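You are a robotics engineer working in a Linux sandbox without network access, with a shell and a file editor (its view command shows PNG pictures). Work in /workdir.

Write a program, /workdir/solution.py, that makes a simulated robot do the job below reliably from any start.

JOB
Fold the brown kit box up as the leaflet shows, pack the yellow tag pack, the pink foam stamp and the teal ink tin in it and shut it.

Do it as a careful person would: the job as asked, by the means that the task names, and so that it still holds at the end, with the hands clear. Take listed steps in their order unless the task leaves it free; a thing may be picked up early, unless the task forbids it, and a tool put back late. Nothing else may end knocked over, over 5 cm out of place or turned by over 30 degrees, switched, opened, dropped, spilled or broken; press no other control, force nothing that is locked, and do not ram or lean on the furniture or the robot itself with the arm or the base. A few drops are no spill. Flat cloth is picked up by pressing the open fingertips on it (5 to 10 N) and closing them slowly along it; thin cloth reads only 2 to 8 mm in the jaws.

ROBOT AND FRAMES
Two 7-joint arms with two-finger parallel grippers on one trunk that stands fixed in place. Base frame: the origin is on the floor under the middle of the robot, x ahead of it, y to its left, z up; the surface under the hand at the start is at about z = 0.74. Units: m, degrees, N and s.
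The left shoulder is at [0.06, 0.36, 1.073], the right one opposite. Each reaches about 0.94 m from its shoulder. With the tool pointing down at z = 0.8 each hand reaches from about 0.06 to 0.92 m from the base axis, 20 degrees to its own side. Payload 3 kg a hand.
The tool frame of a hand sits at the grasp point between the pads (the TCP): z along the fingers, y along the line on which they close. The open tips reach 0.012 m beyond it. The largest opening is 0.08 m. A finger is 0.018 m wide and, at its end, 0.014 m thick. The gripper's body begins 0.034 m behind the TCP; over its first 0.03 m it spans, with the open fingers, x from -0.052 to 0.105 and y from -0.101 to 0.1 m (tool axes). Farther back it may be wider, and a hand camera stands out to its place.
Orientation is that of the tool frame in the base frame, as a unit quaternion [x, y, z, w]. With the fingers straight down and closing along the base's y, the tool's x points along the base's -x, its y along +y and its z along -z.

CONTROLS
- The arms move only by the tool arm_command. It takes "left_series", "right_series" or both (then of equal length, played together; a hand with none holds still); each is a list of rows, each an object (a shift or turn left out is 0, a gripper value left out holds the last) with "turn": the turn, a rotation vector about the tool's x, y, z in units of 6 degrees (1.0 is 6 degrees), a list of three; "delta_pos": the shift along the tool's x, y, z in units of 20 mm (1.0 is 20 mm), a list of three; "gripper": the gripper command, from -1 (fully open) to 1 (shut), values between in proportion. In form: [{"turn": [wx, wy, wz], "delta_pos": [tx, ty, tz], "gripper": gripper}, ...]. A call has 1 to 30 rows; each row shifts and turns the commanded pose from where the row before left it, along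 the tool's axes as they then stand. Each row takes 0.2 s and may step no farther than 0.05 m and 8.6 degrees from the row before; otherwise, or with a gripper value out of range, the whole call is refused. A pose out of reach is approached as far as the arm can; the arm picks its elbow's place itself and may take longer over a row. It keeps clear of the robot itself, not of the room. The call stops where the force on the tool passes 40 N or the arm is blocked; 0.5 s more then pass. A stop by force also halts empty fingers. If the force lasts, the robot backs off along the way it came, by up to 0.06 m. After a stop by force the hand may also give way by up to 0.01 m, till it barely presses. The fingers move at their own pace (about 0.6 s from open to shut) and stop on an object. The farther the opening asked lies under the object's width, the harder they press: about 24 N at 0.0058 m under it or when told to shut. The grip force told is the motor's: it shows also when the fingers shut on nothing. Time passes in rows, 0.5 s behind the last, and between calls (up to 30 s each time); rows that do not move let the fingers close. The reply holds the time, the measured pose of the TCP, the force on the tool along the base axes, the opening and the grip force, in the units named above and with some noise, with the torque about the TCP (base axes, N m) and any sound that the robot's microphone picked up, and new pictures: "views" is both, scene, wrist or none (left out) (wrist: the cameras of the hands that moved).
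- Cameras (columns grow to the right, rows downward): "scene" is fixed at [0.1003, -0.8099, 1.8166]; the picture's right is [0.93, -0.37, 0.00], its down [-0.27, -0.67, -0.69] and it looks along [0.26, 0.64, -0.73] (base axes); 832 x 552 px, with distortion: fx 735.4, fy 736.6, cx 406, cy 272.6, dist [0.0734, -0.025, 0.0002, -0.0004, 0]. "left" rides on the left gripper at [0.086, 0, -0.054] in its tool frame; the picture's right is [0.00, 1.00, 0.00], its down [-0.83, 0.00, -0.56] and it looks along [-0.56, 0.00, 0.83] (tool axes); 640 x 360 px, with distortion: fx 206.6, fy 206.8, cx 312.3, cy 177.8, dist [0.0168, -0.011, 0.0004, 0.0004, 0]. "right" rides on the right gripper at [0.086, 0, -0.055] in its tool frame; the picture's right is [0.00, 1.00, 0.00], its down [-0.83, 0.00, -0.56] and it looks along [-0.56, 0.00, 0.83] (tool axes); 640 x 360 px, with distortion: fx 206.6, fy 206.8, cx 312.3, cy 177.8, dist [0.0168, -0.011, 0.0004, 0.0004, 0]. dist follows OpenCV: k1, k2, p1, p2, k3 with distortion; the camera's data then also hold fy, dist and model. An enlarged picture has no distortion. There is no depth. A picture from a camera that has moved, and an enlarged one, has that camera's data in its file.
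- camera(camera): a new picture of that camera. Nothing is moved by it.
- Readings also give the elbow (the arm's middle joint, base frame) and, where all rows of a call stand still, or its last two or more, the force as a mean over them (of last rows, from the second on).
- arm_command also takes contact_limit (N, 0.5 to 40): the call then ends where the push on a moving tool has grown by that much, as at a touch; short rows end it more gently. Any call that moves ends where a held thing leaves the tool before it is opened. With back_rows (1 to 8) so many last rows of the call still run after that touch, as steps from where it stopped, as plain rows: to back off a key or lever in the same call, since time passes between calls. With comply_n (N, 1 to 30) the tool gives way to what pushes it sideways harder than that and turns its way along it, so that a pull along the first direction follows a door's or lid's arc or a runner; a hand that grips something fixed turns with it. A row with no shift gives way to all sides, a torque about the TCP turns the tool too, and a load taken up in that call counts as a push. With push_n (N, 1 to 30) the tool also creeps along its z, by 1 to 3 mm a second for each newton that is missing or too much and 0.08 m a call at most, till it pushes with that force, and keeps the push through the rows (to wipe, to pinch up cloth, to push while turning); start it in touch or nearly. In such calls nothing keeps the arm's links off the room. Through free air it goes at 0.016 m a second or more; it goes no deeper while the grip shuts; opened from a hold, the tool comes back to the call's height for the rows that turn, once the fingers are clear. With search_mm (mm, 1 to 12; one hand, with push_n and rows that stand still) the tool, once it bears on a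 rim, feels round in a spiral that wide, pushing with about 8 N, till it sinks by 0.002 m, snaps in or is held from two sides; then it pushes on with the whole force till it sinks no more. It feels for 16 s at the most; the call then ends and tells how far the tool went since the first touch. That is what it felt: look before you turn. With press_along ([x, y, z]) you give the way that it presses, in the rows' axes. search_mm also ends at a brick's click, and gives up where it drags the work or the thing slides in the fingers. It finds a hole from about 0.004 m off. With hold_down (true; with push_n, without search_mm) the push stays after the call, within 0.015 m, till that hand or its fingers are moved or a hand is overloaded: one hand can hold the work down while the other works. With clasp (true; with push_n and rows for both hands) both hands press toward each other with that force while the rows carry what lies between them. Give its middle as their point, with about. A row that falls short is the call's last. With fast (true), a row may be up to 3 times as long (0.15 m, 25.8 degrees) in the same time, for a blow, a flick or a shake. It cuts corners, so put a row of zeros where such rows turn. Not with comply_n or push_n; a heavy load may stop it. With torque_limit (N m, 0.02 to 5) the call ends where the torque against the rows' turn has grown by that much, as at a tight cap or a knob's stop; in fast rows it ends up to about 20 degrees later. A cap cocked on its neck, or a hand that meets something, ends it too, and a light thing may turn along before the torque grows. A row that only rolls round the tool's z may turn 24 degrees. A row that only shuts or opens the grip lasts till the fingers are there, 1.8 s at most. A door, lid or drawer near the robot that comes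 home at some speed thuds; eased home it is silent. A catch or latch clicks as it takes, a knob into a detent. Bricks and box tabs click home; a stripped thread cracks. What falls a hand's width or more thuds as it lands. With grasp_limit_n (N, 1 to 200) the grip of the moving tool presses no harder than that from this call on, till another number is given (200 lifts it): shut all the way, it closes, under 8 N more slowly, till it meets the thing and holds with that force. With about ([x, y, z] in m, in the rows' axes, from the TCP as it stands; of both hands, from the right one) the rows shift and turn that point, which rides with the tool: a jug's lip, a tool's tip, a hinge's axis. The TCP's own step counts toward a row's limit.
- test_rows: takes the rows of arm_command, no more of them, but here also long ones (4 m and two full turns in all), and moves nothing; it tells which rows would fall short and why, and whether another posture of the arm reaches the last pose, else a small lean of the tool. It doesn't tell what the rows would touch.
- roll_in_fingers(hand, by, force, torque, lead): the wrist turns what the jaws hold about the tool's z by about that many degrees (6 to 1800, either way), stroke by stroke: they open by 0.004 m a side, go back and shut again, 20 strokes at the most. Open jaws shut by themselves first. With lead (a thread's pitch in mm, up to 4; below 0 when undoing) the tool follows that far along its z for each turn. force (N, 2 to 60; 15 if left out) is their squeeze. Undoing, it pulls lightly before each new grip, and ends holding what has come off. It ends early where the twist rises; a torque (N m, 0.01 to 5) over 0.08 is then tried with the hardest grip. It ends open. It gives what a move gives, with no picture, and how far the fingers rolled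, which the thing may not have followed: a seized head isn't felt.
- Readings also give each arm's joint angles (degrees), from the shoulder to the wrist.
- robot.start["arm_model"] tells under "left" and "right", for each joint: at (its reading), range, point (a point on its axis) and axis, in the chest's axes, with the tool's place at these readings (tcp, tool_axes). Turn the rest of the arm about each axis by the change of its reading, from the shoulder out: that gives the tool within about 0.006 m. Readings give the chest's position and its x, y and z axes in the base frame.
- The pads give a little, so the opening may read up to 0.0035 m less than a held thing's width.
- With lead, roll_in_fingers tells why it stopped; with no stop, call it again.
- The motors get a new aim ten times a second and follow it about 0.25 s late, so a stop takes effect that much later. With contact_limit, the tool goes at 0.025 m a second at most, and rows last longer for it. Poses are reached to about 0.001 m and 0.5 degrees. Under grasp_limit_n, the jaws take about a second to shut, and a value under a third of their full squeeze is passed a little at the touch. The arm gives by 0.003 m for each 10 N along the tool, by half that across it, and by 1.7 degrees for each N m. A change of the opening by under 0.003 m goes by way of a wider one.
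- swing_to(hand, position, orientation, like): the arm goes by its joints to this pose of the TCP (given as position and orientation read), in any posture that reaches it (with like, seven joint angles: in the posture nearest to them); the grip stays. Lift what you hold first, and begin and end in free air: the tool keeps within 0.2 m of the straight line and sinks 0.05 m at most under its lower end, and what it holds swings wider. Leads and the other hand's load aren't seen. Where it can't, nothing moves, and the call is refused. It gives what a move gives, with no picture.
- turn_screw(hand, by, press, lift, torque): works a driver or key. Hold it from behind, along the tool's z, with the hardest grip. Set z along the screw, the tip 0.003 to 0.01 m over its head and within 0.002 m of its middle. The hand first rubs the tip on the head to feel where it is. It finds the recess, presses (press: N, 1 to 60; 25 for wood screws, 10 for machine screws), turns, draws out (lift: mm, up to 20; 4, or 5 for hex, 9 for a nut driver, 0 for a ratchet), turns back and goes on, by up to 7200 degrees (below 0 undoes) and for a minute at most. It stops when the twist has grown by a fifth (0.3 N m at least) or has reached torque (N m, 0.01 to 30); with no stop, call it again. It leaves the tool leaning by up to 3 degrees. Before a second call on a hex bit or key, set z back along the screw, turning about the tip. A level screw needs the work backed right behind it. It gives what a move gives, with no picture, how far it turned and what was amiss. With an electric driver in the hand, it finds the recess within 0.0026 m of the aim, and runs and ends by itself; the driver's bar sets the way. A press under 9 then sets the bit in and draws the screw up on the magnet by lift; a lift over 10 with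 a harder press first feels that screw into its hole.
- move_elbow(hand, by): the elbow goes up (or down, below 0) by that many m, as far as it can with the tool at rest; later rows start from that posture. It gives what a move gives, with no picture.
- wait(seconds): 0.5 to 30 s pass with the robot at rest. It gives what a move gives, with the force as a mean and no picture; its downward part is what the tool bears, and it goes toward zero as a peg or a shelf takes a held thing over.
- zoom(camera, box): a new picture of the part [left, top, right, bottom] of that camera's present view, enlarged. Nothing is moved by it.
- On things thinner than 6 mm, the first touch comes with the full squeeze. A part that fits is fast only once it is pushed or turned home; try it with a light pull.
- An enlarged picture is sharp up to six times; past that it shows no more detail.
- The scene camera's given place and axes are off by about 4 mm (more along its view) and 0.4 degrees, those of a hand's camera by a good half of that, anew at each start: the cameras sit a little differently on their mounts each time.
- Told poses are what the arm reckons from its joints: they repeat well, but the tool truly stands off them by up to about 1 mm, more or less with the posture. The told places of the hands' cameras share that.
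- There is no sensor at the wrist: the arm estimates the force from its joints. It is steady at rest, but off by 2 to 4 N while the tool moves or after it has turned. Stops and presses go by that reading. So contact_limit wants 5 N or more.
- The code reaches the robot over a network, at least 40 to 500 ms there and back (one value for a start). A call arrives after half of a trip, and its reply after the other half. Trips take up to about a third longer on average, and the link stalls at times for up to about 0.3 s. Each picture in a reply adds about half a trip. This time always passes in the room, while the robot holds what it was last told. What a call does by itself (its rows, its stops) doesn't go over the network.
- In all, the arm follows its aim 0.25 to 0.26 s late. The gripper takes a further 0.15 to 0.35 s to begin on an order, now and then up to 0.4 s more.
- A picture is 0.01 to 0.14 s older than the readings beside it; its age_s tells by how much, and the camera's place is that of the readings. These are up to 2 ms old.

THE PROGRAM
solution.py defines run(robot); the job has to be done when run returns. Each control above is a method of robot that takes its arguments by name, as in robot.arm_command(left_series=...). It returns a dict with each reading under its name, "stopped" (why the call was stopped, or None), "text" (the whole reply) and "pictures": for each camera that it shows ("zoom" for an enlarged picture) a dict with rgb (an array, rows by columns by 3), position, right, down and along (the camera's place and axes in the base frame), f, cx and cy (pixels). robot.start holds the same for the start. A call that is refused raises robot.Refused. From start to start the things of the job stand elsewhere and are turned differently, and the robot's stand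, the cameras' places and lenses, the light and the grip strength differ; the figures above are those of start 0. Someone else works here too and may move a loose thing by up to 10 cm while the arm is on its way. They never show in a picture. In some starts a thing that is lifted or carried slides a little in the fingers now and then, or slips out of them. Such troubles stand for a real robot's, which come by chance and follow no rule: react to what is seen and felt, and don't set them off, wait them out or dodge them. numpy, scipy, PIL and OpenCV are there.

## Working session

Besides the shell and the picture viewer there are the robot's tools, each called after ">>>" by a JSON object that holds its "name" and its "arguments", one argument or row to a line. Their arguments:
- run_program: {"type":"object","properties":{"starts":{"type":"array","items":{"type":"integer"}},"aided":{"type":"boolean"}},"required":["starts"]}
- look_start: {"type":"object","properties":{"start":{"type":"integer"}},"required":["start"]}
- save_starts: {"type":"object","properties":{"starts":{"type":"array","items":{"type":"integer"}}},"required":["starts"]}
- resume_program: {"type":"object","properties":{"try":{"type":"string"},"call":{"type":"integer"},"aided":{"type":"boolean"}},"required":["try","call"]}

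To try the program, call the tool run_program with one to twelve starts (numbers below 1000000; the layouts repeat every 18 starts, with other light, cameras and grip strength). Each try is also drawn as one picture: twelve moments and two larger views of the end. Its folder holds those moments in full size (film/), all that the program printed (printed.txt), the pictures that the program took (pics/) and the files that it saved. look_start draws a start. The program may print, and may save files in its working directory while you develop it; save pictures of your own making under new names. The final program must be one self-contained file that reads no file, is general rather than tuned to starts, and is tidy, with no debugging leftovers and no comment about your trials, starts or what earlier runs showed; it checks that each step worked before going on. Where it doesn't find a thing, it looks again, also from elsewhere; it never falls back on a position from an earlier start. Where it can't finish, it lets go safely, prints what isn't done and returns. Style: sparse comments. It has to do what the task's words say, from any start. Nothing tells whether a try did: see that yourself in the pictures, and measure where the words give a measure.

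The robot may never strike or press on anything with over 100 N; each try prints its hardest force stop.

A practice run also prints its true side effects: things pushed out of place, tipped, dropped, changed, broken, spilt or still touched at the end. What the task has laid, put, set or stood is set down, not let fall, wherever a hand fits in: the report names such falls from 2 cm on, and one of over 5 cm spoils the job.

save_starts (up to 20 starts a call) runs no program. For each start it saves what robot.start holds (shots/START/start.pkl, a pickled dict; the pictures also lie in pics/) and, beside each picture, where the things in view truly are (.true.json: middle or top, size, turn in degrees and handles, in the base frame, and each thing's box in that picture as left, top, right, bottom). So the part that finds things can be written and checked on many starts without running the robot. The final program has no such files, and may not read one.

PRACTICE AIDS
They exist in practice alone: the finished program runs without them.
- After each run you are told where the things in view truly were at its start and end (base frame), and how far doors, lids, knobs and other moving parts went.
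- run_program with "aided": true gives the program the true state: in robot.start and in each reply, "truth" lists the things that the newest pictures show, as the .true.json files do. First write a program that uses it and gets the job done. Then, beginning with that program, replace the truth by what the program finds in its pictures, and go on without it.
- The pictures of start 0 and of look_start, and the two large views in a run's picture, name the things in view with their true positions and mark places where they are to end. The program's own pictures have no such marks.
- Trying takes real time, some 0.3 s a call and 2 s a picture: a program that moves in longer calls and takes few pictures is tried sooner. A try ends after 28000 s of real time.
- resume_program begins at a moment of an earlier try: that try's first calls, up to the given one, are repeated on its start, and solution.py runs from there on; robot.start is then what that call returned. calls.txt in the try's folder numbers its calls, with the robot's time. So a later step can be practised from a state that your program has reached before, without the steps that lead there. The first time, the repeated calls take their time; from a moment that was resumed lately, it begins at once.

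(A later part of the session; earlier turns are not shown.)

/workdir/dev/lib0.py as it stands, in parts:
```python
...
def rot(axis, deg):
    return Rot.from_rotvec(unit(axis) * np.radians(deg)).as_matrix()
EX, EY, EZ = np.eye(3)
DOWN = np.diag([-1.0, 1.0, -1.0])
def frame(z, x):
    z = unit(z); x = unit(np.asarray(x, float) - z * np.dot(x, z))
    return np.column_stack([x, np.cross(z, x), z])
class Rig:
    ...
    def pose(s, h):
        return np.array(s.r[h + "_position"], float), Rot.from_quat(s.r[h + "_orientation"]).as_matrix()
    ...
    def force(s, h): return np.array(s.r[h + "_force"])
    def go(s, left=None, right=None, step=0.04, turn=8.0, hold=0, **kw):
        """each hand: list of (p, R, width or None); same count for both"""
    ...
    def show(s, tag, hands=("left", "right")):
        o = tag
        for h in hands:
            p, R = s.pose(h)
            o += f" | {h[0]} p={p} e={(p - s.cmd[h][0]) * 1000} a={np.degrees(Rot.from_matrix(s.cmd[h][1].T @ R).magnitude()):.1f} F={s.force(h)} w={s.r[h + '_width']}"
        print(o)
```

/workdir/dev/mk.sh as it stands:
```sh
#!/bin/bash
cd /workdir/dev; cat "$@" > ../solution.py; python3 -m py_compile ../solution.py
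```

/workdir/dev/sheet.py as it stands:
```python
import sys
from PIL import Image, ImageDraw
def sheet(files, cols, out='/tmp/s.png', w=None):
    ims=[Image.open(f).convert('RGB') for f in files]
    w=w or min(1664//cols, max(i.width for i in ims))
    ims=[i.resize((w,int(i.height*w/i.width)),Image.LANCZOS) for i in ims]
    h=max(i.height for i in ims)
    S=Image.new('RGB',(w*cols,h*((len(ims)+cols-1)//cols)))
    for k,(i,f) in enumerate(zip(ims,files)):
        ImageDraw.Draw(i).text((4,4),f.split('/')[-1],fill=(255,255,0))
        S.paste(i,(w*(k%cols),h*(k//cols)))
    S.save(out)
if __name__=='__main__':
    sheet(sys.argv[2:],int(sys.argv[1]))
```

View /tmp/s.png

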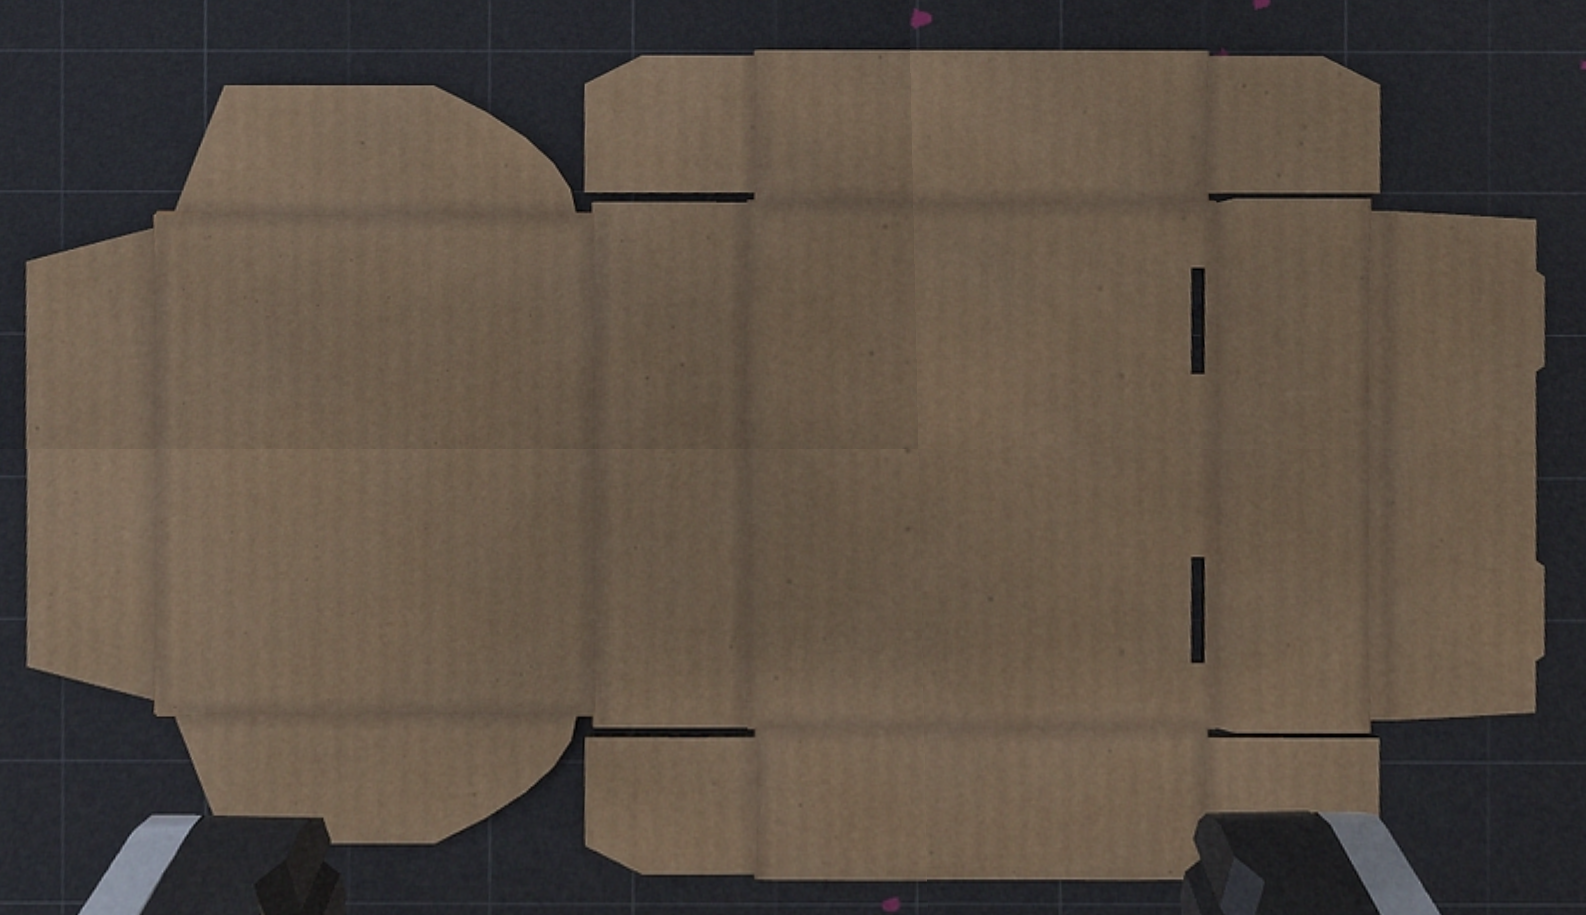

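>>> {"name": "run_program", "arguments": {
  "starts": [3],
  "aided": true
}}

```text
start 3: the program ran to its end; ended at 34 s after 29 calls; force stops 1, the hardest at 40 N; side effects: none; picture: runs/004_start3/film.png
truly, at the start (base frame, m): brown kit box middle [0.609, -0.034, 0.747], turned -177.0 degrees; yellow tag pack middle [0.66, 0.283, 0.755], turned 99.0 degrees; brown kit box inside top [0.609, -0.035, 0.749], turned -177.0 degrees; pink foam stamp middle [0.553, 0.217, 0.756], turned -99.0 degrees; teal ink tin middle [0.542, 0.294, 0.756], turned -83.0 degrees; brown kit box right side middle [0.491, -0.039, 0.747], turned to 0.0 degrees (shut 90.0, open 0.0); brown kit box right front ear middle [0.486, 0.068, 0.747], turned to -0.0 degrees (shut 90.0, open 0.0); brown kit box right back ear middle [0.496, -0.147, 0.747], turned to 0.0 degrees (shut 90.0, open 0.0); brown kit box inner wall middle [0.601, 0.134, 0.747], turned to -0.0 degrees (shut 90.0, open 0.0); brown kit box wall top middle [0.602, 0.104, 0.747], turned to -0.0 degrees (shut 90.0, open 0.0); brown kit box front wall middle [0.604, 0.074, 0.747], turned to -0.0 degrees (shut 90.0, open 0.0); brown kit box back wall middle [0.614, -0.142, 0.747], turned to -0.0 degrees (shut 90.0, open 0.0); brown kit box right lid wing middle [0.512, -0.253, 0.747], turned to 0.0 degrees (shut 90.0, open 0.0); brown kit box left front ear middle [0.722, 0.079, 0.747], turned to -0.0 degrees (shut 90.0, open 0.0); brown kit box lid middle [0.619, -0.245, 0.747], turned to 0.0 degrees (shut 90.0, open 0.0); black work board middle [0.7, -0.051, 0.743], turned -87.0 degrees
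truly, at the end (base frame, m): brown kit box middle [0.616, -0.035, 0.747], turned -178.0 degrees; yellow tag pack middle [0.66, 0.283, 0.755], turned 99.0 degrees; brown kit box inside top [0.616, -0.036, 0.749], turned -178.0 degrees; pink foam stamp middle [0.553, 0.217, 0.756], turned -99.0 degrees; teal ink tin middle [0.542, 0.294, 0.756], turned -83.0 degrees; brown kit box front wall middle [0.612, 0.074, 0.748], turned to 0.0 degrees (shut 90.0, open 0.0); brown kit box right side middle [0.498, -0.039, 0.748], turned to 0.0 degrees (shut 90.0, open 0.0); brown kit box wall top middle [0.611, 0.104, 0.748], turned to -0.0 degrees (shut 90.0, open 0.0); brown kit box right front ear middle [0.494, 0.068, 0.748], turned to 0.0 degrees (shut 90.0, open 0.0); brown kit box back wall middle [0.621, -0.143, 0.747], turned to 0.0 degrees (shut 90.0, open 0.0); brown kit box inner wall middle [0.61, 0.133, 0.748], turned to -0.0 degrees (shut 90.0, open 0.0); brown kit box right back ear middle [0.503, -0.147, 0.748], turned to 0.0 degrees (shut 90.0, open 0.0); black work board middle [0.7, -0.051, 0.743], turned -87.0 degrees; brown kit box lid middle [0.625, -0.246, 0.747], turned to -0.0 degrees (shut 90.0, open 0.0); brown kit box right lid wing middle [0.517, -0.253, 0.747], turned to 0.0 degrees (shut 90.0, open 0.0); brown kit box left side middle [0.734, -0.03, 0.748], turned to 0.1 degrees (shut 90.0, open 0.0)
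truly, parts that move: brown kit box right side turns from 90 (shut) to 0 (open) degrees: 0 at the start, 0 to 0 on the way, 0 at the end; brown kit box right front ear turns from 90 (shut) to 0 (open) degrees: -0 at the start, -0 to -0 on the way, 0 at the end; brown kit box right back ear turns from 90 (shut) to 0 (open) degrees: 0 at the start, 0 to 0 on the way, 0 at the end; brown kit box inner wall turns from 90 (shut) to 0 (open) degrees: -0 at the start, -0 to -0 on the way, -0 at the end; brown kit box wall top turns from 90 (shut) to 0 (open) degrees: -0 at the start, -0 to -0 on the way, -0 at the end; brown kit box front wall turns from 90 (shut) to 0 (open) degrees: -0 at the start, -0 to -0 on the way, 0 at the end; brown kit box back wall turns from 90 (shut) to 0 (open) degrees: -0 at the start, -0 to -0 on the way, 0 at the end; brown kit box right lid wing turns from 90 (shut) to 0 (open) degrees: 0 at the start, 0 to 0 on the way, 0 at the end
0.2 F=[-0.7  0.2 -0.3] w=0.0 | r p=[ 0.5646 -0.1365  0.8659] e=[ 0.2979 -0.0202 -0.1   ] a=0.1 F=[0.8 1.6 3.2] w=0.0801
z 0.017 | l p=[0.556  0.0131 0.7633] e=[-0.4517 -0.2147  0.3   ] a=0.3 F=[2.3 0.4 0.1] w=0.0
z 0.016 | l p=[0.5561 0.0133 0.7619] e=[-0.3517 -0.0147 -0.1   ] a=0.3 F=[ 2.5  1.  -0.3] w=0.0
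z 0.015 | l p=[0.5561 0.0128 0.7613] e=[-0.3517 -0.5147  0.3   ] a=0.3 F=[2.5 0.1 0.5] w=0.0
z 0.014 | l p=[0.5563 0.013  0.7613] e=[-0.1517 -0.3147  1.3   ] a=0.1 F=[1.7 1.1 2. ] w=0.0
z 0.013 | l p=[0.5563 0.013  0.7613] e=[-0.1517 -0.3147  2.3   ] a=0.3 F=[0.5 1.6 4. ] w=0.0
z 0.012 | l p=[0.5564 0.013  0.7613] e=[-0.0517 -0.3147  3.3   ] a=0.3 F=[-0.1  2.1  6.8] w=0.0
z 0.011 | l p=[0.5564 0.0129 0.7612] e=[-0.0517 -0.4147  4.2   ] a=0.1 F=[-0.8  2.9  9.5] w=0.0
z 0.01 | l p=[0.5564 0.0129 0.7612] e=[-0.0517 -0.4147  5.2   ] a=0.3 F=[-1.8  2.6 11.3] w=0.0
still | l p=[0.5565 0.0129 0.7612] e=[ 0.0483 -0.4147  5.2   ] a=0.3 F=[-1.6  2.5 11. ] w=0.0
still | l p=[0.5565 0.0129 0.7612] e=[ 0.0483 -0.4147  5.2   ] a=0.3 F=[-1.6  2.3 11. ] w=0.0
still | l p=[0.5565 0.0129 0.7612] e=[ 0.0483 -0.4147  5.2   ] a=0.3 F=[-1.5  2.3 10.9] w=0.0
other moved | l p=[0.5566 0.0129 0.7612] e=[ 0.1483 -0.4147  5.2   ] a=0.3 F=[-1.9  2.8 11.8] w=0.0 | r p=[ 0.564  -0.1459  0.8667] e=[-0.3021  0.5798  0.7   ] a=0.1 F=[-1.3  2.6  1.5] w=0.0801
wait | l p=[0.5566 0.0128 0.7612] e=[ 0.1483 -0.5147  5.2   ] a=0.3 F=[-1.1  2.2 10.8] w=0.0 | r p=[ 0.5641 -0.1459  0.8665] e=[-0.2021  0.5798  0.5   ] a=0.1 F=[-1.5  2.4  2.1] w=0.0801
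x -0.048 | l p=[0.5568 0.0128 0.7614] e=[-1.649  -0.6194  5.4   ] a=0.3 F=[-4.3  2.3 11.4] w=0.0
x -0.046 | l p=[0.5583 0.0127 0.7614] e=[-2.1462 -0.824   5.4   ] a=0.3 F=[-4.2  0.9 11.1] w=0.0
x -0.044 | l p=[0.5611 0.0125 0.7614] e=[-1.3435 -1.1287  5.4   ] a=0.3 F=[-3.5  2.  11.3] w=0.0
x -0.04 | l p=[0.5651 0.0125 0.7613] e=[-1.338 -1.338  5.3  ] a=0.3 F=[-4.3  0.2 12.3] w=0.0
STOPPED stopped in row 2 (left hand): the force on the tool passed its limit at 40 N (the readings are from after the stop); the commanded pose is now the measured one
x -0.03 | l p=[0.5673 0.0132 0.7614] e=[0. 0. 0.] a=0.0 F=[-0.8  1.7  5.2] w=0.0
up | l p=[0.5763 0.014  0.7954] e=[-0.1243 -0.3614 -0.6   ] a=0.1 F=[ 1.4 -0.4 -2.3] w=0.0 | r p=[ 0.5644 -0.1462  0.8662] e=[0.0979 0.2798 0.2   ] a=0.1 F=[-2.   2.   2.2] w=0.0801
{'name': 'brown kit box', 'centre': [0.616, -0.035, 0.747], 'size': [0.183, 0.163, 0.003], 'yaw': -178.0, 'tilt': 0, 'foot_top_z': [0.746, 0.749]}
```

```bash
cd /workdir/runs/004_start3/pics; ls *zoom.png; python3 /workdir/dev/sheet.py 2 *zoom.png; cat 003_zoom.json; echo; cat 004_zoom.json; head -3 ../printed.txt; cat ../calls.txt | tr '\n' ';'
```

```text
003_zoom.png
004_zoom.png
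007_zoom.png
008_zoom.png
011_zoom.png
{"position": [0.5698, -0.2299, 0.8253], "right": [-0.9987, -0.0512, -0.0016], "down": [-0.0014, -0.0041, 1.0], "along": [-0.0512, 0.9987, 0.004], "f": 742.4, "cx": 328.2, "cy": 171.3, "age_s": 0.022}
{"position": [0.5699, -0.2301, 0.8253], "right": [-0.9987, -0.0509, -0.0014], "down": [-0.0013, -0.0038, 1.0], "along": [-0.0509, 0.9987, 0.0038], "f": 372.5, "cx": 306.4, "cy": 85.9, "age_s": 0.025}a | l p=[0.554  0.0631 0.8366] e=[ 0.1651 -0.1462  0.6   ] a=0.4 F=[ 0.3 -0.7 -0.3] w=0.0 | r p=[ 0.5643 -0.1364  0.8658] e=[-0.0021  0.0798 -0.2   ] a=0.1 F=[-1.6  2.6  2.2] w=0.0801
b | l p=[0.5541 0.0639 0.8362] e=[0.2651 0.6538 0.2   ] a=0.2 F=[-0.7  0.2 -0.3] w=0.0 | r p=[ 0.5646 -0.1365  0.8659] e=[ 0.2979 -0.0202 -0.1   ] a=0.1 F=[0.8 1.6 3.2] w=0.0801
z 0.017 | l p=[0.556  0.0131 0.7633] e=[-0.4517 -0.2147  0.3   ] a=0.3 F=[2.3 0.4 0.1] w=0.0
1 3.4 s arm_command;2 4.9 s arm_command;3 5.0 s zoom;4 5.0 s zoom;5 8.0 s arm_command;6 8.1 s zoom;7 8.2 s zoom;8 10.5 s arm_command;9 10.6 s zoom;10 11.8 s arm_command;11 12.9 s arm_command;12 14.1 s arm_command;13 15.3 s arm_command;14 16.4 s arm_command;15 17.6 s arm_command;16 18.7 s arm_command;17 19.9 s arm_command;18 21.1 s arm_command;19 22.2 s arm_command;20 23.4 s arm_command;21 24.6 s arm_command;22 25.4 s arm_command;23 27.9 s wait;24 29.1 s arm_command;25 30.2 s arm_command;26 31.4 s arm_command;27 32.5 s arm_command;28 33.5 s arm_command;29 34.2 s arm_command;
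```

View /tmp/s.png

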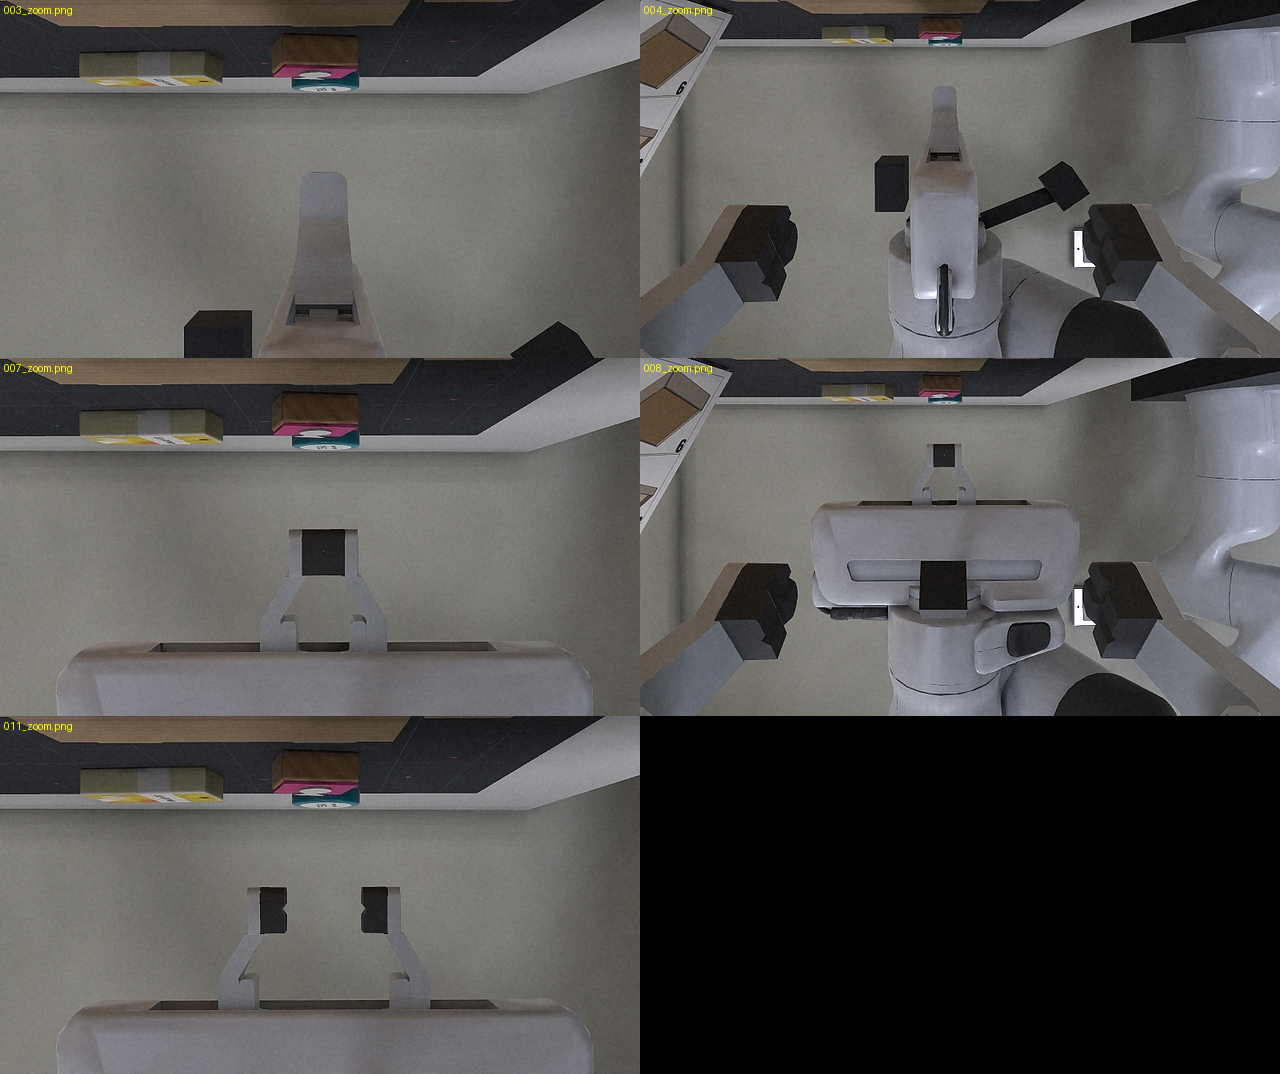

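```bash
cd /workdir/dev && cat >> lib0.py <<'EOF'
SHORT = {"left side": "Ls", "right side": "Rs", "left front ear": "Lfe", "right front ear": "Rfe", "front wall": "Fw", "wall top": "Wt", "inner wall": "Iw",
         "left back ear": "Lbe", "right back ear": "Rbe", "back wall": "Bw", "lid": "Lid", "left lid wing": "Lw", "right lid wing": "Rw", "lid flap": "Fl"}
def angles(r):
    T = {t["name"]: t for t in (r.get("truth") or [])}
    o = " ".join(f"{v}={T['brown kit box ' + k]['now']:.0f}" for k, v in SHORT.items() if "brown kit box " + k in T)
    b = T.get("brown kit box")
    if b: o += f" box={b['centre']} yaw={b['yaw']} tilt={b['tilt']}"
    return o
EOF
cat > e3.py <<'EOF'
def run(robot):
    g = Rig(robot)
    b = g.T["brown kit box"]; c = np.array(b["centre"]); B = rot(EZ, b["yaw"] - 180)
    W = lambda x, y, z: np.array([c[0], c[1], 0.746]) + B @ np.array([x, y, z])
    def tip(x, y, z, R, w=None): return (W(x, y, z) - 0.012 * (B @ R)[:, 2], B @ R, w)
    RL = rot(EX, -25) @ frame(-EZ, EY)
    g.go(left=tip(0.05, 0.12, 0.15, RL, 0.0), right=tip(-0.165, -0.04, 0.15, DOWN, 0.0))
    g.go(left=tip(0.05, 0.06, 0.015, RL), right=tip(-0.16, -0.04, 0.01, DOWN), views="both"); g.show("pre")
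    r = g.go(left=tip(0.05, 0.06, 0.001, RL), right=tip(-0.16, -0.04, 0.0005, DOWN), step=0.004, hold=2); g.show("down")
    for x in (-0.155, -0.154, -0.153, -0.152, -0.151):
        r = g.go(right=tip(x, -0.04, 0.0005, DOWN), hold=2); g.show(f"x {x}")
    L = 0.0535 - 0.003
    for th in (5, 10, 15, 20, 30, 40, 50, 60, 70, 80, 90):
        t = np.radians(th)
        r = g.go(right=tip(-0.0914 - 0.009 - L * np.cos(t) - 0.0015 * np.sin(t), -0.04, 0.0005 + min(L * np.sin(t), 0.036), DOWN), step=0.004, views="scene" if th in (20, 50, 90) else "none")
        g.show(f"th {th}"); print("    ", angles(r))
    for x in (-0.11, -0.13, -0.16):
        r = g.go(right=tip(x, -0.04, 0.036, DOWN), step=0.01); print(x, angles(r))
    for i in range(3):
        r = robot.wait(seconds=3); print(angles(r))
    r = robot.camera(camera="scene"); print(angles(r))
EOF
./mk.sh lib0.py e3.py
```

```text
(no output)
```

>>> {"name": "run_program", "arguments": {
  "starts": [3],
  "aided": true
}}

```text
start 3: the program ran to its end; ended at 37 s after 26 calls; force stops 0; side effects: kit box is still touched; picture: runs/005_start3/film.png
truly, at the start (base frame, m): brown kit box middle [0.609, -0.034, 0.747], turned -177.0 degrees; yellow tag pack middle [0.66, 0.283, 0.755], turned 99.0 degrees; brown kit box inside top [0.609, -0.035, 0.749], turned -177.0 degrees; pink foam stamp middle [0.553, 0.217, 0.756], turned -99.0 degrees; teal ink tin middle [0.542, 0.294, 0.756], turned -83.0 degrees; brown kit box right side middle [0.491, -0.039, 0.747], turned to 0.0 degrees (shut 90.0, open 0.0); brown kit box right front ear middle [0.486, 0.068, 0.747], turned to -0.0 degrees (shut 90.0, open 0.0); brown kit box right back ear middle [0.496, -0.147, 0.747], turned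 to 0.0 degrees (shut 90.0, open 0.0); brown kit box inner wall middle [0.601, 0.134, 0.747], turned to -0.0 degrees (shut 90.0, open 0.0); brown kit box wall top middle [0.602, 0.104, 0.747], turned to -0.0 degrees (shut 90.0, open 0.0); brown kit box front wall middle [0.604, 0.074, 0.747], turned to -0.0 degrees (shut 90.0, open 0.0); brown kit box back wall middle [0.614, -0.142, 0.747], turned to -0.0 degrees (shut 90.0, open 0.0); brown kit box right lid wing middle [0.512, -0.253, 0.747], turned to 0.0 degrees (shut 90.0, open 0.0); brown kit box left front ear middle [0.722, 0.079, 0.747], turned to -0.0 degrees (shut 90.0, open 0.0); brown kit box lid middle [0.619, -0.245, 0.747], turned to 0.0 degrees (shut 90.0, open 0.0); black work board middle [0.7, -0.051, 0.743], turned -87.0 degrees
truly, at the end (base frame, m): brown kit box middle [0.611, -0.034, 0.747], turned -177.0 degrees; yellow tag pack middle [0.66, 0.283, 0.755], turned 99.0 degrees; brown kit box inside top [0.611, -0.036, 0.749], turned -177.0 degrees; pink foam stamp middle [0.553, 0.217, 0.756], turned -99.0 degrees; teal ink tin middle [0.542, 0.294, 0.756], turned -83.0 degrees; brown kit box front wall middle [0.605, 0.074, 0.747], turned to 0.0 degrees (shut 90.0, open 0.0); brown kit box right side middle [0.493, -0.041, 0.748], turned to 1.3 degrees (shut 90.0, open 0.0); brown kit box left front ear middle [0.723, 0.08, 0.747], turned to 0.0 degrees (shut 90.0, open 0.0); brown kit box wall top middle [0.603, 0.104, 0.747], turned to -0.0 degrees (shut 90.0, open 0.0); brown kit box right back ear middle [0.499, -0.148, 0.748], turned to 0.0 degrees (shut 90.0, open 0.0); brown kit box left side middle [0.729, -0.028, 0.747], turned to 0.0 degrees (shut 90.0, open 0.0); black work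 board middle [0.7, -0.051, 0.743], turned -87.0 degrees; brown kit box inner wall middle [0.602, 0.133, 0.748], turned to -0.0 degrees (shut 90.0, open 0.0); brown kit box right front ear middle [0.487, 0.066, 0.748], turned to 0.0 degrees (shut 90.0, open 0.0); brown kit box back wall middle [0.617, -0.142, 0.747], turned to 0.0 degrees (shut 90.0, open 0.0); brown kit box left back ear middle [0.735, -0.135, 0.747], turned to 0.0 degrees (shut 90.0, open 0.0)
truly, parts that move: brown kit box right side turns from 90 (shut) to 0 (open) degrees: 0 at the start, 0 to 1.4 on the way, 1.3 at the end; brown kit box right front ear turns from 90 (shut) to 0 (open) degrees: -0 at the start, -0 to -0 on the way, 0 at the end; brown kit box right back ear turns from 90 (shut) to 0 (open) degrees: 0 at the start, 0 to 0 on the way, 0 at the end; brown kit box inner wall turns from 90 (shut) to 0 (open) degrees: -0 at the start, -0 to -0 on the way, -0 at the end; brown kit box wall top turns from 90 (shut) to 0 (open) degrees: -0 at the start, -0 to -0 on the way, -0 at the end; brown kit box front wall turns from 90 (shut) to 0 (open) degrees: -0 at the start, -0 to -0 on the way, 0 at the end; brown kit box back wall turns from 90 (shut) to 0 (open) degrees: -0 at the start, -0 to -0 on the way, 0 at the end; brown kit box right lid wing turns from 90 (shut) to 0 (open) degrees: 0 at the start, 0 to 0 on the way, 0 at the end
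0 | l p=[0.6562 0.0337 0.7637] e=[0.6741 0.101  5.8243] a=0.3 F=[-1.5 -0.2 11.4] w=0.0 | r p=[ 0.4711 -0.0816  0.7914] e=[-0.1359 -0.3252  0.4392] a=0.3 F=[ 0.2 -0.2  0.3] w=0.0
     Ls=0 Rs=1 Lfe=0 Rfe=0 Fw=0 Wt=-0 Iw=-0 Rbe=0 Bw=-0 Rw=0 box=[0.611, -0.034, 0.747] yaw=-177.0 tilt=0
th 50 | l p=[0.6562 0.0337 0.7637] e=[0.6741 0.101  5.8243] a=0.3 F=[-1.7  0.2 11.3] w=0.0 | r p=[ 0.4767 -0.0809  0.795 ] e=[-0.5673  0.0587  0.5   ] a=0.3 F=[0.6 0.  0.9] w=0.0
     Ls=0 Rs=1 Lfe=0 Rfe=0 Fw=0 Wt=-0 Iw=-0 Lbe=0 Rbe=0 Bw=0 Rw=0 box=[0.611, -0.034, 0.747] yaw=-177.0 tilt=0
th 60 | l p=[0.6562 0.0337 0.7637] e=[0.6741 0.101  5.8243] a=0.3 F=[-1.9 -0.2 11.7] w=0.0 | r p=[ 0.4839 -0.0802  0.7954] e=[-0.4184  0.3892  0.9   ] a=0.3 F=[-0.1 -0.3  1.1] w=0.0
     Ls=0 Rs=1 Lfe=0 Rfe=0 Fw=0 Wt=-0 Iw=-0 Lbe=0 Rbe=0 Bw=0 Rw=0 box=[0.611, -0.034, 0.747] yaw=-177.0 tilt=0
th 70 | l p=[0.6563 0.0337 0.7637] e=[0.7741 0.101  5.8243] a=0.3 F=[-1.2 -0.2 10.8] w=0.0 | r p=[ 0.492  -0.0799  0.7951] e=[-0.1751  0.2774  0.6   ] a=0.3 F=[ 1.  -0.1  1.2] w=0.0
     Ls=0 Rs=1 Lfe=0 Rfe=0 Fw=0 Wt=-0 Iw=-0 Lbe=0 Rbe=0 Bw=0 Rw=0 box=[0.611, -0.034, 0.747] yaw=-177.0 tilt=0
th 80 | l p=[0.6563 0.0337 0.7637] e=[0.7741 0.101  5.8243] a=0.3 F=[-1.7 -0.2 11.5] w=0.0 | r p=[ 0.5009 -0.0796  0.7952] e=[0.3014 0.136  0.7   ] a=0.3 F=[0.1 1.2 1.1] w=0.0
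     Ls=0 Rs=1 Lfe=0 Rfe=0 Fw=0 Wt=-0 Iw=-0 Lbe=0 Rbe=0 Bw=0 Rw=0 box=[0.611, -0.034, 0.747] yaw=-177.0 tilt=0
th 90 | l p=[0.6563 0.0337 0.7637] e=[0.7741 0.101  5.8243] a=0.3 F=[-1.7 -0.4 11.5] w=0.0 | r p=[ 0.509  -0.0792  0.7957] e=[-0.3331  0.0782  1.2   ] a=0.3 F=[-0.8 -0.8  0. ] w=0.0
     Ls=0 Rs=1 Lfe=0 Rfe=0 Fw=0 Wt=-0 Iw=-0 Lbe=0 Rbe=0 Bw=0 Rw=0 box=[0.611, -0.034, 0.747] yaw=-177.0 tilt=0
-0.11 Ls=0 Rs=1 Lfe=0 Rfe=0 Fw=0 Wt=-0 Iw=-0 Lbe=0 Rbe=0 Bw=0 Rw=0 box=[0.611, -0.034, 0.747] yaw=-177.0 tilt=0
-0.13 Ls=0 Rs=1 Lfe=0 Rfe=0 Fw=0 Wt=-0 Iw=-0 Lbe=0 Rbe=0 Bw=0 Rw=0 box=[0.611, -0.034, 0.747] yaw=-177.0 tilt=0
-0.16 Ls=0 Rs=1 Lfe=0 Rfe=0 Fw=0 Wt=-0 Iw=-0 Lbe=0 Rbe=0 Bw=0 Rw=0 box=[0.611, -0.034, 0.747] yaw=-177.0 tilt=0
Ls=0 Rs=1 Lfe=0 Rfe=0 Fw=0 Wt=-0 Iw=-0 Lbe=0 Rbe=0 Bw=0 Rw=0 box=[0.611, -0.034, 0.747] yaw=-177.0 tilt=0
Ls=0 Rs=1 Lfe=0 Rfe=0 Fw=0 Wt=-0 Iw=-0 Lbe=0 Rbe=0 Bw=0 Rw=0 box=[0.611, -0.034, 0.747] yaw=-177.0 tilt=0
Ls=0 Rs=1 Lfe=0 Rfe=0 Fw=0 Wt=-0 Iw=-0 Lbe=0 Rbe=0 Bw=0 Rw=0 box=[0.611, -0.034, 0.747] yaw=-177.0 tilt=0
Ls=0 Rs=1 Lfe=0 Rfe=0 Fw=0 Wt=-0 Iw=-0 Lbe=0 Rbe=0 Bw=0 Rw=0 box=[0.611, -0.034, 0.747] yaw=-177.0 tilt=0
```

```bash
cd /workdir; cat $(ls -d runs/* | tail -1)/printed.txt
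```

```text
pre | l p=[0.6551 0.0336 0.7714] e=[-0.4259  0.001  -0.4757] a=0.0 F=[-1.  -0.3 -0.3] w=0.0 | r p=[ 0.4512 -0.0825  0.7686] e=[-0.1127 -0.1811  0.6   ] a=0.3 F=[ 1.4 -0.1  0.7] w=0.0
down | l p=[0.6549 0.0336 0.7636] e=[-0.6259  0.001   5.7243] a=0.2 F=[-5.1  1.2 11.6] w=0.0 | r p=[ 0.4508 -0.0822  0.7596] e=[-0.5127  0.1189  1.1   ] a=0.3 F=[0.8 0.  2.5] w=0.0
x -0.155 | l p=[0.6549 0.0336 0.7636] e=[-0.6259  0.001   5.7243] a=0.2 F=[-4.7  1.2 11.7] w=0.0 | r p=[ 0.4563 -0.0818  0.7594] e=[-0.0059  0.2573  0.9   ] a=0.3 F=[ 2.1 -0.5  1. ] w=0.0
x -0.154 | l p=[0.655  0.0336 0.7636] e=[-0.5259  0.001   5.7243] a=0.2 F=[-4.7  1.  11.8] w=0.0 | r p=[ 0.4572 -0.0818  0.7592] e=[-0.1045  0.2049  0.7   ] a=0.3 F=[ 2.1 -0.7 -0.3] w=0.0
x -0.153 | l p=[0.655  0.0336 0.7636] e=[-0.5259  0.001   5.7243] a=0.2 F=[-4.5  1.  11.9] w=0.0 | r p=[ 0.4576 -0.082   0.7594] e=[-0.7031 -0.0474  0.9   ] a=0.3 F=[ 2.  -0.8 -0.1] w=0.0
x -0.152 | l p=[0.6552 0.0336 0.7636] e=[-0.3259  0.001   5.7243] a=0.3 F=[-4.   0.8 11.8] w=0.0 | r p=[ 0.4582 -0.0816  0.7592] e=[-1.1017  0.3002  0.7   ] a=0.3 F=[-0.1 -0.9  0.4] w=0.0
x -0.151 | l p=[0.6561 0.0337 0.7637] e=[0.5741 0.101  5.8243] a=0.4 F=[-2.   0.  11.7] w=0.0 | r p=[ 0.46   -0.0819  0.7597] e=[-0.3004 -0.0521  1.2   ] a=0.3 F=[-0.6 -2.2  0.9] w=0.0
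th 5 | l p=[0.6561 0.0337 0.7637] e=[0.5741 0.101  5.8243] a=0.3 F=[-1.9  0.  11.6] w=0.0 | r p=[ 0.46   -0.0816  0.7637] e=[-0.4616  0.2395  0.7986] a=0.4 F=[ 2.2 -0.9 -0.1] w=0.0
     Ls=0 Rs=1 Lfe=0 Rfe=0 Fw=0 Wt=-0 Iw=-0 Rbe=0 Bw=-0 Rw=0 box=[0.611, -0.034, 0.747] yaw=-177.0 tilt=0
th 10 | l p=[0.6562 0.0337 0.7637] e=[0.6741 0.101  5.8243] a=0.3 F=[-1.5  0.  11.2] w=0.0 | r p=[ 0.4605 -0.0821  0.7678] e=[-0.4063 -0.2838  0.5308] a=0.3 F=[ 0.6 -0.2  0.6] w=0.0
     Ls=0 Rs=1 Lfe=0 Rfe=0 Fw=0 Wt=-0 Iw=-0 Rbe=0 Bw=-0 Rw=0 box=[0.611, -0.034, 0.747] yaw=-177.0 tilt=0
th 15 | l p=[0.6562 0.0337 0.7637] e=[0.6741 0.101  5.8243] a=0.3 F=[-1.6  0.1 11.7] w=0.0 | r p=[ 0.4613 -0.0818  0.7723] e=[-0.4309 -0.0271  0.7296] a=0.3 F=[ 0.1  0.4 -0.5] w=0.0
     Ls=0 Rs=1 Lfe=0 Rfe=0 Fw=0 Wt=-0 Iw=-0 Rbe=0 Bw=-0 Rw=0 box=[0.611, -0.034, 0.747] yaw=-177.0 tilt=0
th 20 | l p=[0.6562 0.0337 0.7637] e=[0.6741 0.101  5.8243] a=0.3 F=[-1.5 -0.1 11.1] w=0.0 | r p=[ 0.4623 -0.081   0.7765] e=[-0.6293  0.7101  0.728 ] a=0.3 F=[ 1.7 -0.8 -0.4] w=0.0
     Ls=0 Rs=1 Lfe=0 Rfe=0 Fw=0 Wt=-0 Iw=-0 Rbe=0 Bw=-0 Rw=0 box=[0.611, -0.034, 0.747] yaw=-177.0 tilt=0
th 30 | l p=[0.6562 0.0337 0.7637] e=[0.6741 0.101  5.8243] a=0.3 F=[-1.5  0.  11.1] w=0.0 | r p=[ 0.4662 -0.0819  0.7848] e=[-0.2077 -0.3722  1.05  ] a=0.3 F=[-0.4  0.7  0.6] w=0.0
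     Ls=0 Rs=1 Lfe=0 Rfe=0 Fw=0 Wt=-0 Iw=-0 Rbe=0 Bw=-0 Rw=0 box=[0.611, -0.034, 0.747] yaw=-177.0 tilt=0
th 40 | l p=[0.6562 0.0337 0.7637] e=[0.6741 0.101  5.8243] a=0.3 F=[-1.5 -0.2 11.4] w=0.0 | r p=[ 0.4711 -0.0816  0.7914] e=[-0.1359 -0.3252  0.4392] a=0.3 F=[ 0.2 -0.2  0.3] w=0.0
     Ls=0 Rs=1 Lfe=0 Rfe=0 Fw=0 Wt=-0 Iw=-0 Rbe=0 Bw=-0 Rw=0 box=[0.611, -0.034, 0.747] yaw=-177.0 tilt=0
th 50 | l p=[0.6562 0.0337 0.7637] e=[0.6741 0.101  5.8243] a=0.3 F=[-1.7  0.2 11.3] w=0.0 | r p=[ 0.4767 -0.0809  0.795 ] e=[-0.5673  0.0587  0.5   ] a=0.3 F=[0.6 0.  0.9] w=0.0
     Ls=0 Rs=1 Lfe=0 Rfe=0 Fw=0 Wt=-0 Iw=-0 Lbe=0 Rbe=0 Bw=0 Rw=0 box=[0.611, -0.034, 0.747] yaw=-177.0 tilt=0
th 60 | l p=[0.6562 0.0337 0.7637] e=[0.6741 0.101  5.8243] a=0.3 F=[-1.9 -0.2 11.7] w=0.0 | r p=[ 0.4839 -0.0802  0.7954] e=[-0.4184  0.3892  0.9   ] a=0.3 F=[-0.1 -0.3  1.1] w=0.0
     Ls=0 Rs=1 Lfe=0 Rfe=0 Fw=0 Wt=-0 Iw=-0 Lbe=0 Rbe=0 Bw=0 Rw=0 box=[0.611, -0.034, 0.747] yaw=-177.0 tilt=0
th 70 | l p=[0.6563 0.0337 0.7637] e=[0.7741 0.101  5.8243] a=0.3 F=[-1.2 -0.2 10.8] w=0.0 | r p=[ 0.492  -0.0799  0.7951] e=[-0.1751  0.2774  0.6   ] a=0.3 F=[ 1.  -0.1  1.2] w=0.0
     Ls=0 Rs=1 Lfe=0 Rfe=0 Fw=0 Wt=-0 Iw=-0 Lbe=0 Rbe=0 Bw=0 Rw=0 box=[0.611, -0.034, 0.747] yaw=-177.0 tilt=0
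th 80 | l p=[0.6563 0.0337 0.7637] e=[0.7741 0.101  5.8243] a=0.3 F=[-1.7 -0.2 11.5] w=0.0 | r p=[ 0.5009 -0.0796  0.7952] e=[0.3014 0.136  0.7   ] a=0.3 F=[0.1 1.2 1.1] w=0.0
     Ls=0 Rs=1 Lfe=0 Rfe=0 Fw=0 Wt=-0 Iw=-0 Lbe=0 Rbe=0 Bw=0 Rw=0 box=[0.611, -0.034, 0.747] yaw=-177.0 tilt=0
th 90 | l p=[0.6563 0.0337 0.7637] e=[0.7741 0.101  5.8243] a=0.3 F=[-1.7 -0.4 11.5] w=0.0 | r p=[ 0.509  -0.0792  0.7957] e=[-0.3331  0.0782  1.2   ] a=0.3 F=[-0.8 -0.8  0. ] w=0.0
     Ls=0 Rs=1 Lfe=0 Rfe=0 Fw=0 Wt=-0 Iw=-0 Lbe=0 Rbe=0 Bw=0 Rw=0 box=[0.611, -0.034, 0.747] yaw=-177.0 tilt=0
-0.11 Ls=0 Rs=1 Lfe=0 Rfe=0 Fw=0 Wt=-0 Iw=-0 Lbe=0 Rbe=0 Bw=0 Rw=0 box=[0.611, -0.034, 0.747] yaw=-177.0 tilt=0
-0.13 Ls=0 Rs=1 Lfe=0 Rfe=0 Fw=0 Wt=-0 Iw=-0 Lbe=0 Rbe=0 Bw=0 Rw=0 box=[0.611, -0.034, 0.747] yaw=-177.0 tilt=0
-0.16 Ls=0 Rs=1 Lfe=0 Rfe=0 Fw=0 Wt=-0 Iw=-0 Lbe=0 Rbe=0 Bw=0 Rw=0 box=[0.611, -0.034, 0.747] yaw=-177.0 tilt=0
Ls=0 Rs=1 Lfe=0 Rfe=0 Fw=0 Wt=-0 Iw=-0 Lbe=0 Rbe=0 Bw=0 Rw=0 box=[0.611, -0.034, 0.747] yaw=-177.0 tilt=0
Ls=0 Rs=1 Lfe=0 Rfe=0 Fw=0 Wt=-0 Iw=-0 Lbe=0 Rbe=0 Bw=0 Rw=0 box=[0.611, -0.034, 0.747] yaw=-177.0 tilt=0
Ls=0 Rs=1 Lfe=0 Rfe=0 Fw=0 Wt=-0 Iw=-0 Lbe=0 Rbe=0 Bw=0 Rw=0 box=[0.611, -0.034, 0.747] yaw=-177.0 tilt=0
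Ls=0 Rs=1 Lfe=0 Rfe=0 Fw=0 Wt=-0 Iw=-0 Lbe=0 Rbe=0 Bw=0 Rw=0 box=[0.611, -0.034, 0.747] yaw=-177.0 tilt=0
```

```bash
cd /workdir/dev && cat >> lib0.py <<'EOF'
class Box:
    def __init__(s, g): s.g = g; s.update()
    def update(s):
        b = s.g.T["brown kit box"]; s.c = np.array([b["centre"][0], b["centre"][1], 0.746]); s.B = rot(EZ, b["yaw"] - 180)
    def W(s, x, y, z): return s.c + s.B @ np.array([x, y, z])
    def tip(s, x, y, z, R, w=None, off=(0, 0, 0)):
        return (s.W(x, y, z) - (s.B @ R) @ (np.array(off) + [0, 0, 0.0123]), s.B @ R, w)
    def where(s, h):
        p, R = s.g.pose(h); return (s.B.T @ (p + 0.0123 * R[:, 2] - s.c) * 1000).round(1)
    def log(s, tag, r, names=None, hands=("left", "right")):
        a = angles(r)
        if names: a = " ".join(t for t in a.split(" box=")[0].split() if t.split("=")[0] in names)
        b = s.g.T["brown kit box"]
        print(tag, *[f"{h[0]}{s.where(h)} F{(s.B.T @ s.g.force(h)).round(0)}" for h in hands], a, (s.B.T @ (np.array(b["centre"]) - s.c) * 1000).round(0), b["yaw"], b["tilt"])
EOF
cat > e4.py <<'EOF'
def run(robot):
    g = Rig(robot); b = Box(g); tip = b.tip
    RL = rot(EX, -25) @ frame(-EZ, EY)
    g.go(left=tip(0.05, 0.12, 0.15, RL, 0.0), right=tip(-0.165, -0.04, 0.15, DOWN, 0.0))
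    g.go(left=tip(0.05, 0.06, 0.015, RL), right=tip(-0.16, -0.04, 0.01, DOWN), views="both")
    r = g.go(left=tip(0.05, 0.06, -0.003, RL), step=0.004, hold=1); b.log("hold", r, ["Rs"])
    for lean, d in ((0, 0.008), (0, 0.014), (4, 0.010), (-6, 0.010)):
        b.update()
        R = rot(EY, -lean) @ DOWN
        off = (-0.009, 0, 0)
        z0 = 0.018 * np.sin(np.radians(max(lean, 0))) - 0.0007
        g.go(right=tip(-0.152, -0.04, 0.01, R, off=off))
        r = g.go(right=tip(-0.149, -0.04, z0, R, off=off), step=0.004); b.log(f"lean {lean} d {d} down", r, ["Rs"])
        r = g.go(right=tip(-0.145 + d, -0.04, z0, R, off=off), step=0.002); b.log(" push", r, ["Rs"])
        for z in (0.003, 0.007, 0.014):
            r = g.go(right=tip(-0.145 + d + z * z / 0.1, -0.04, z, R, off=off), step=0.002); b.log(f" z {z}", r, ["Rs"])
        r = g.go(right=tip(-0.165, -0.04, 0.014, R, off=off), step=0.005); b.log(" off", r, ["Rs"])
EOF
./mk.sh lib0.py e4.py
```

```text
(no output)
```

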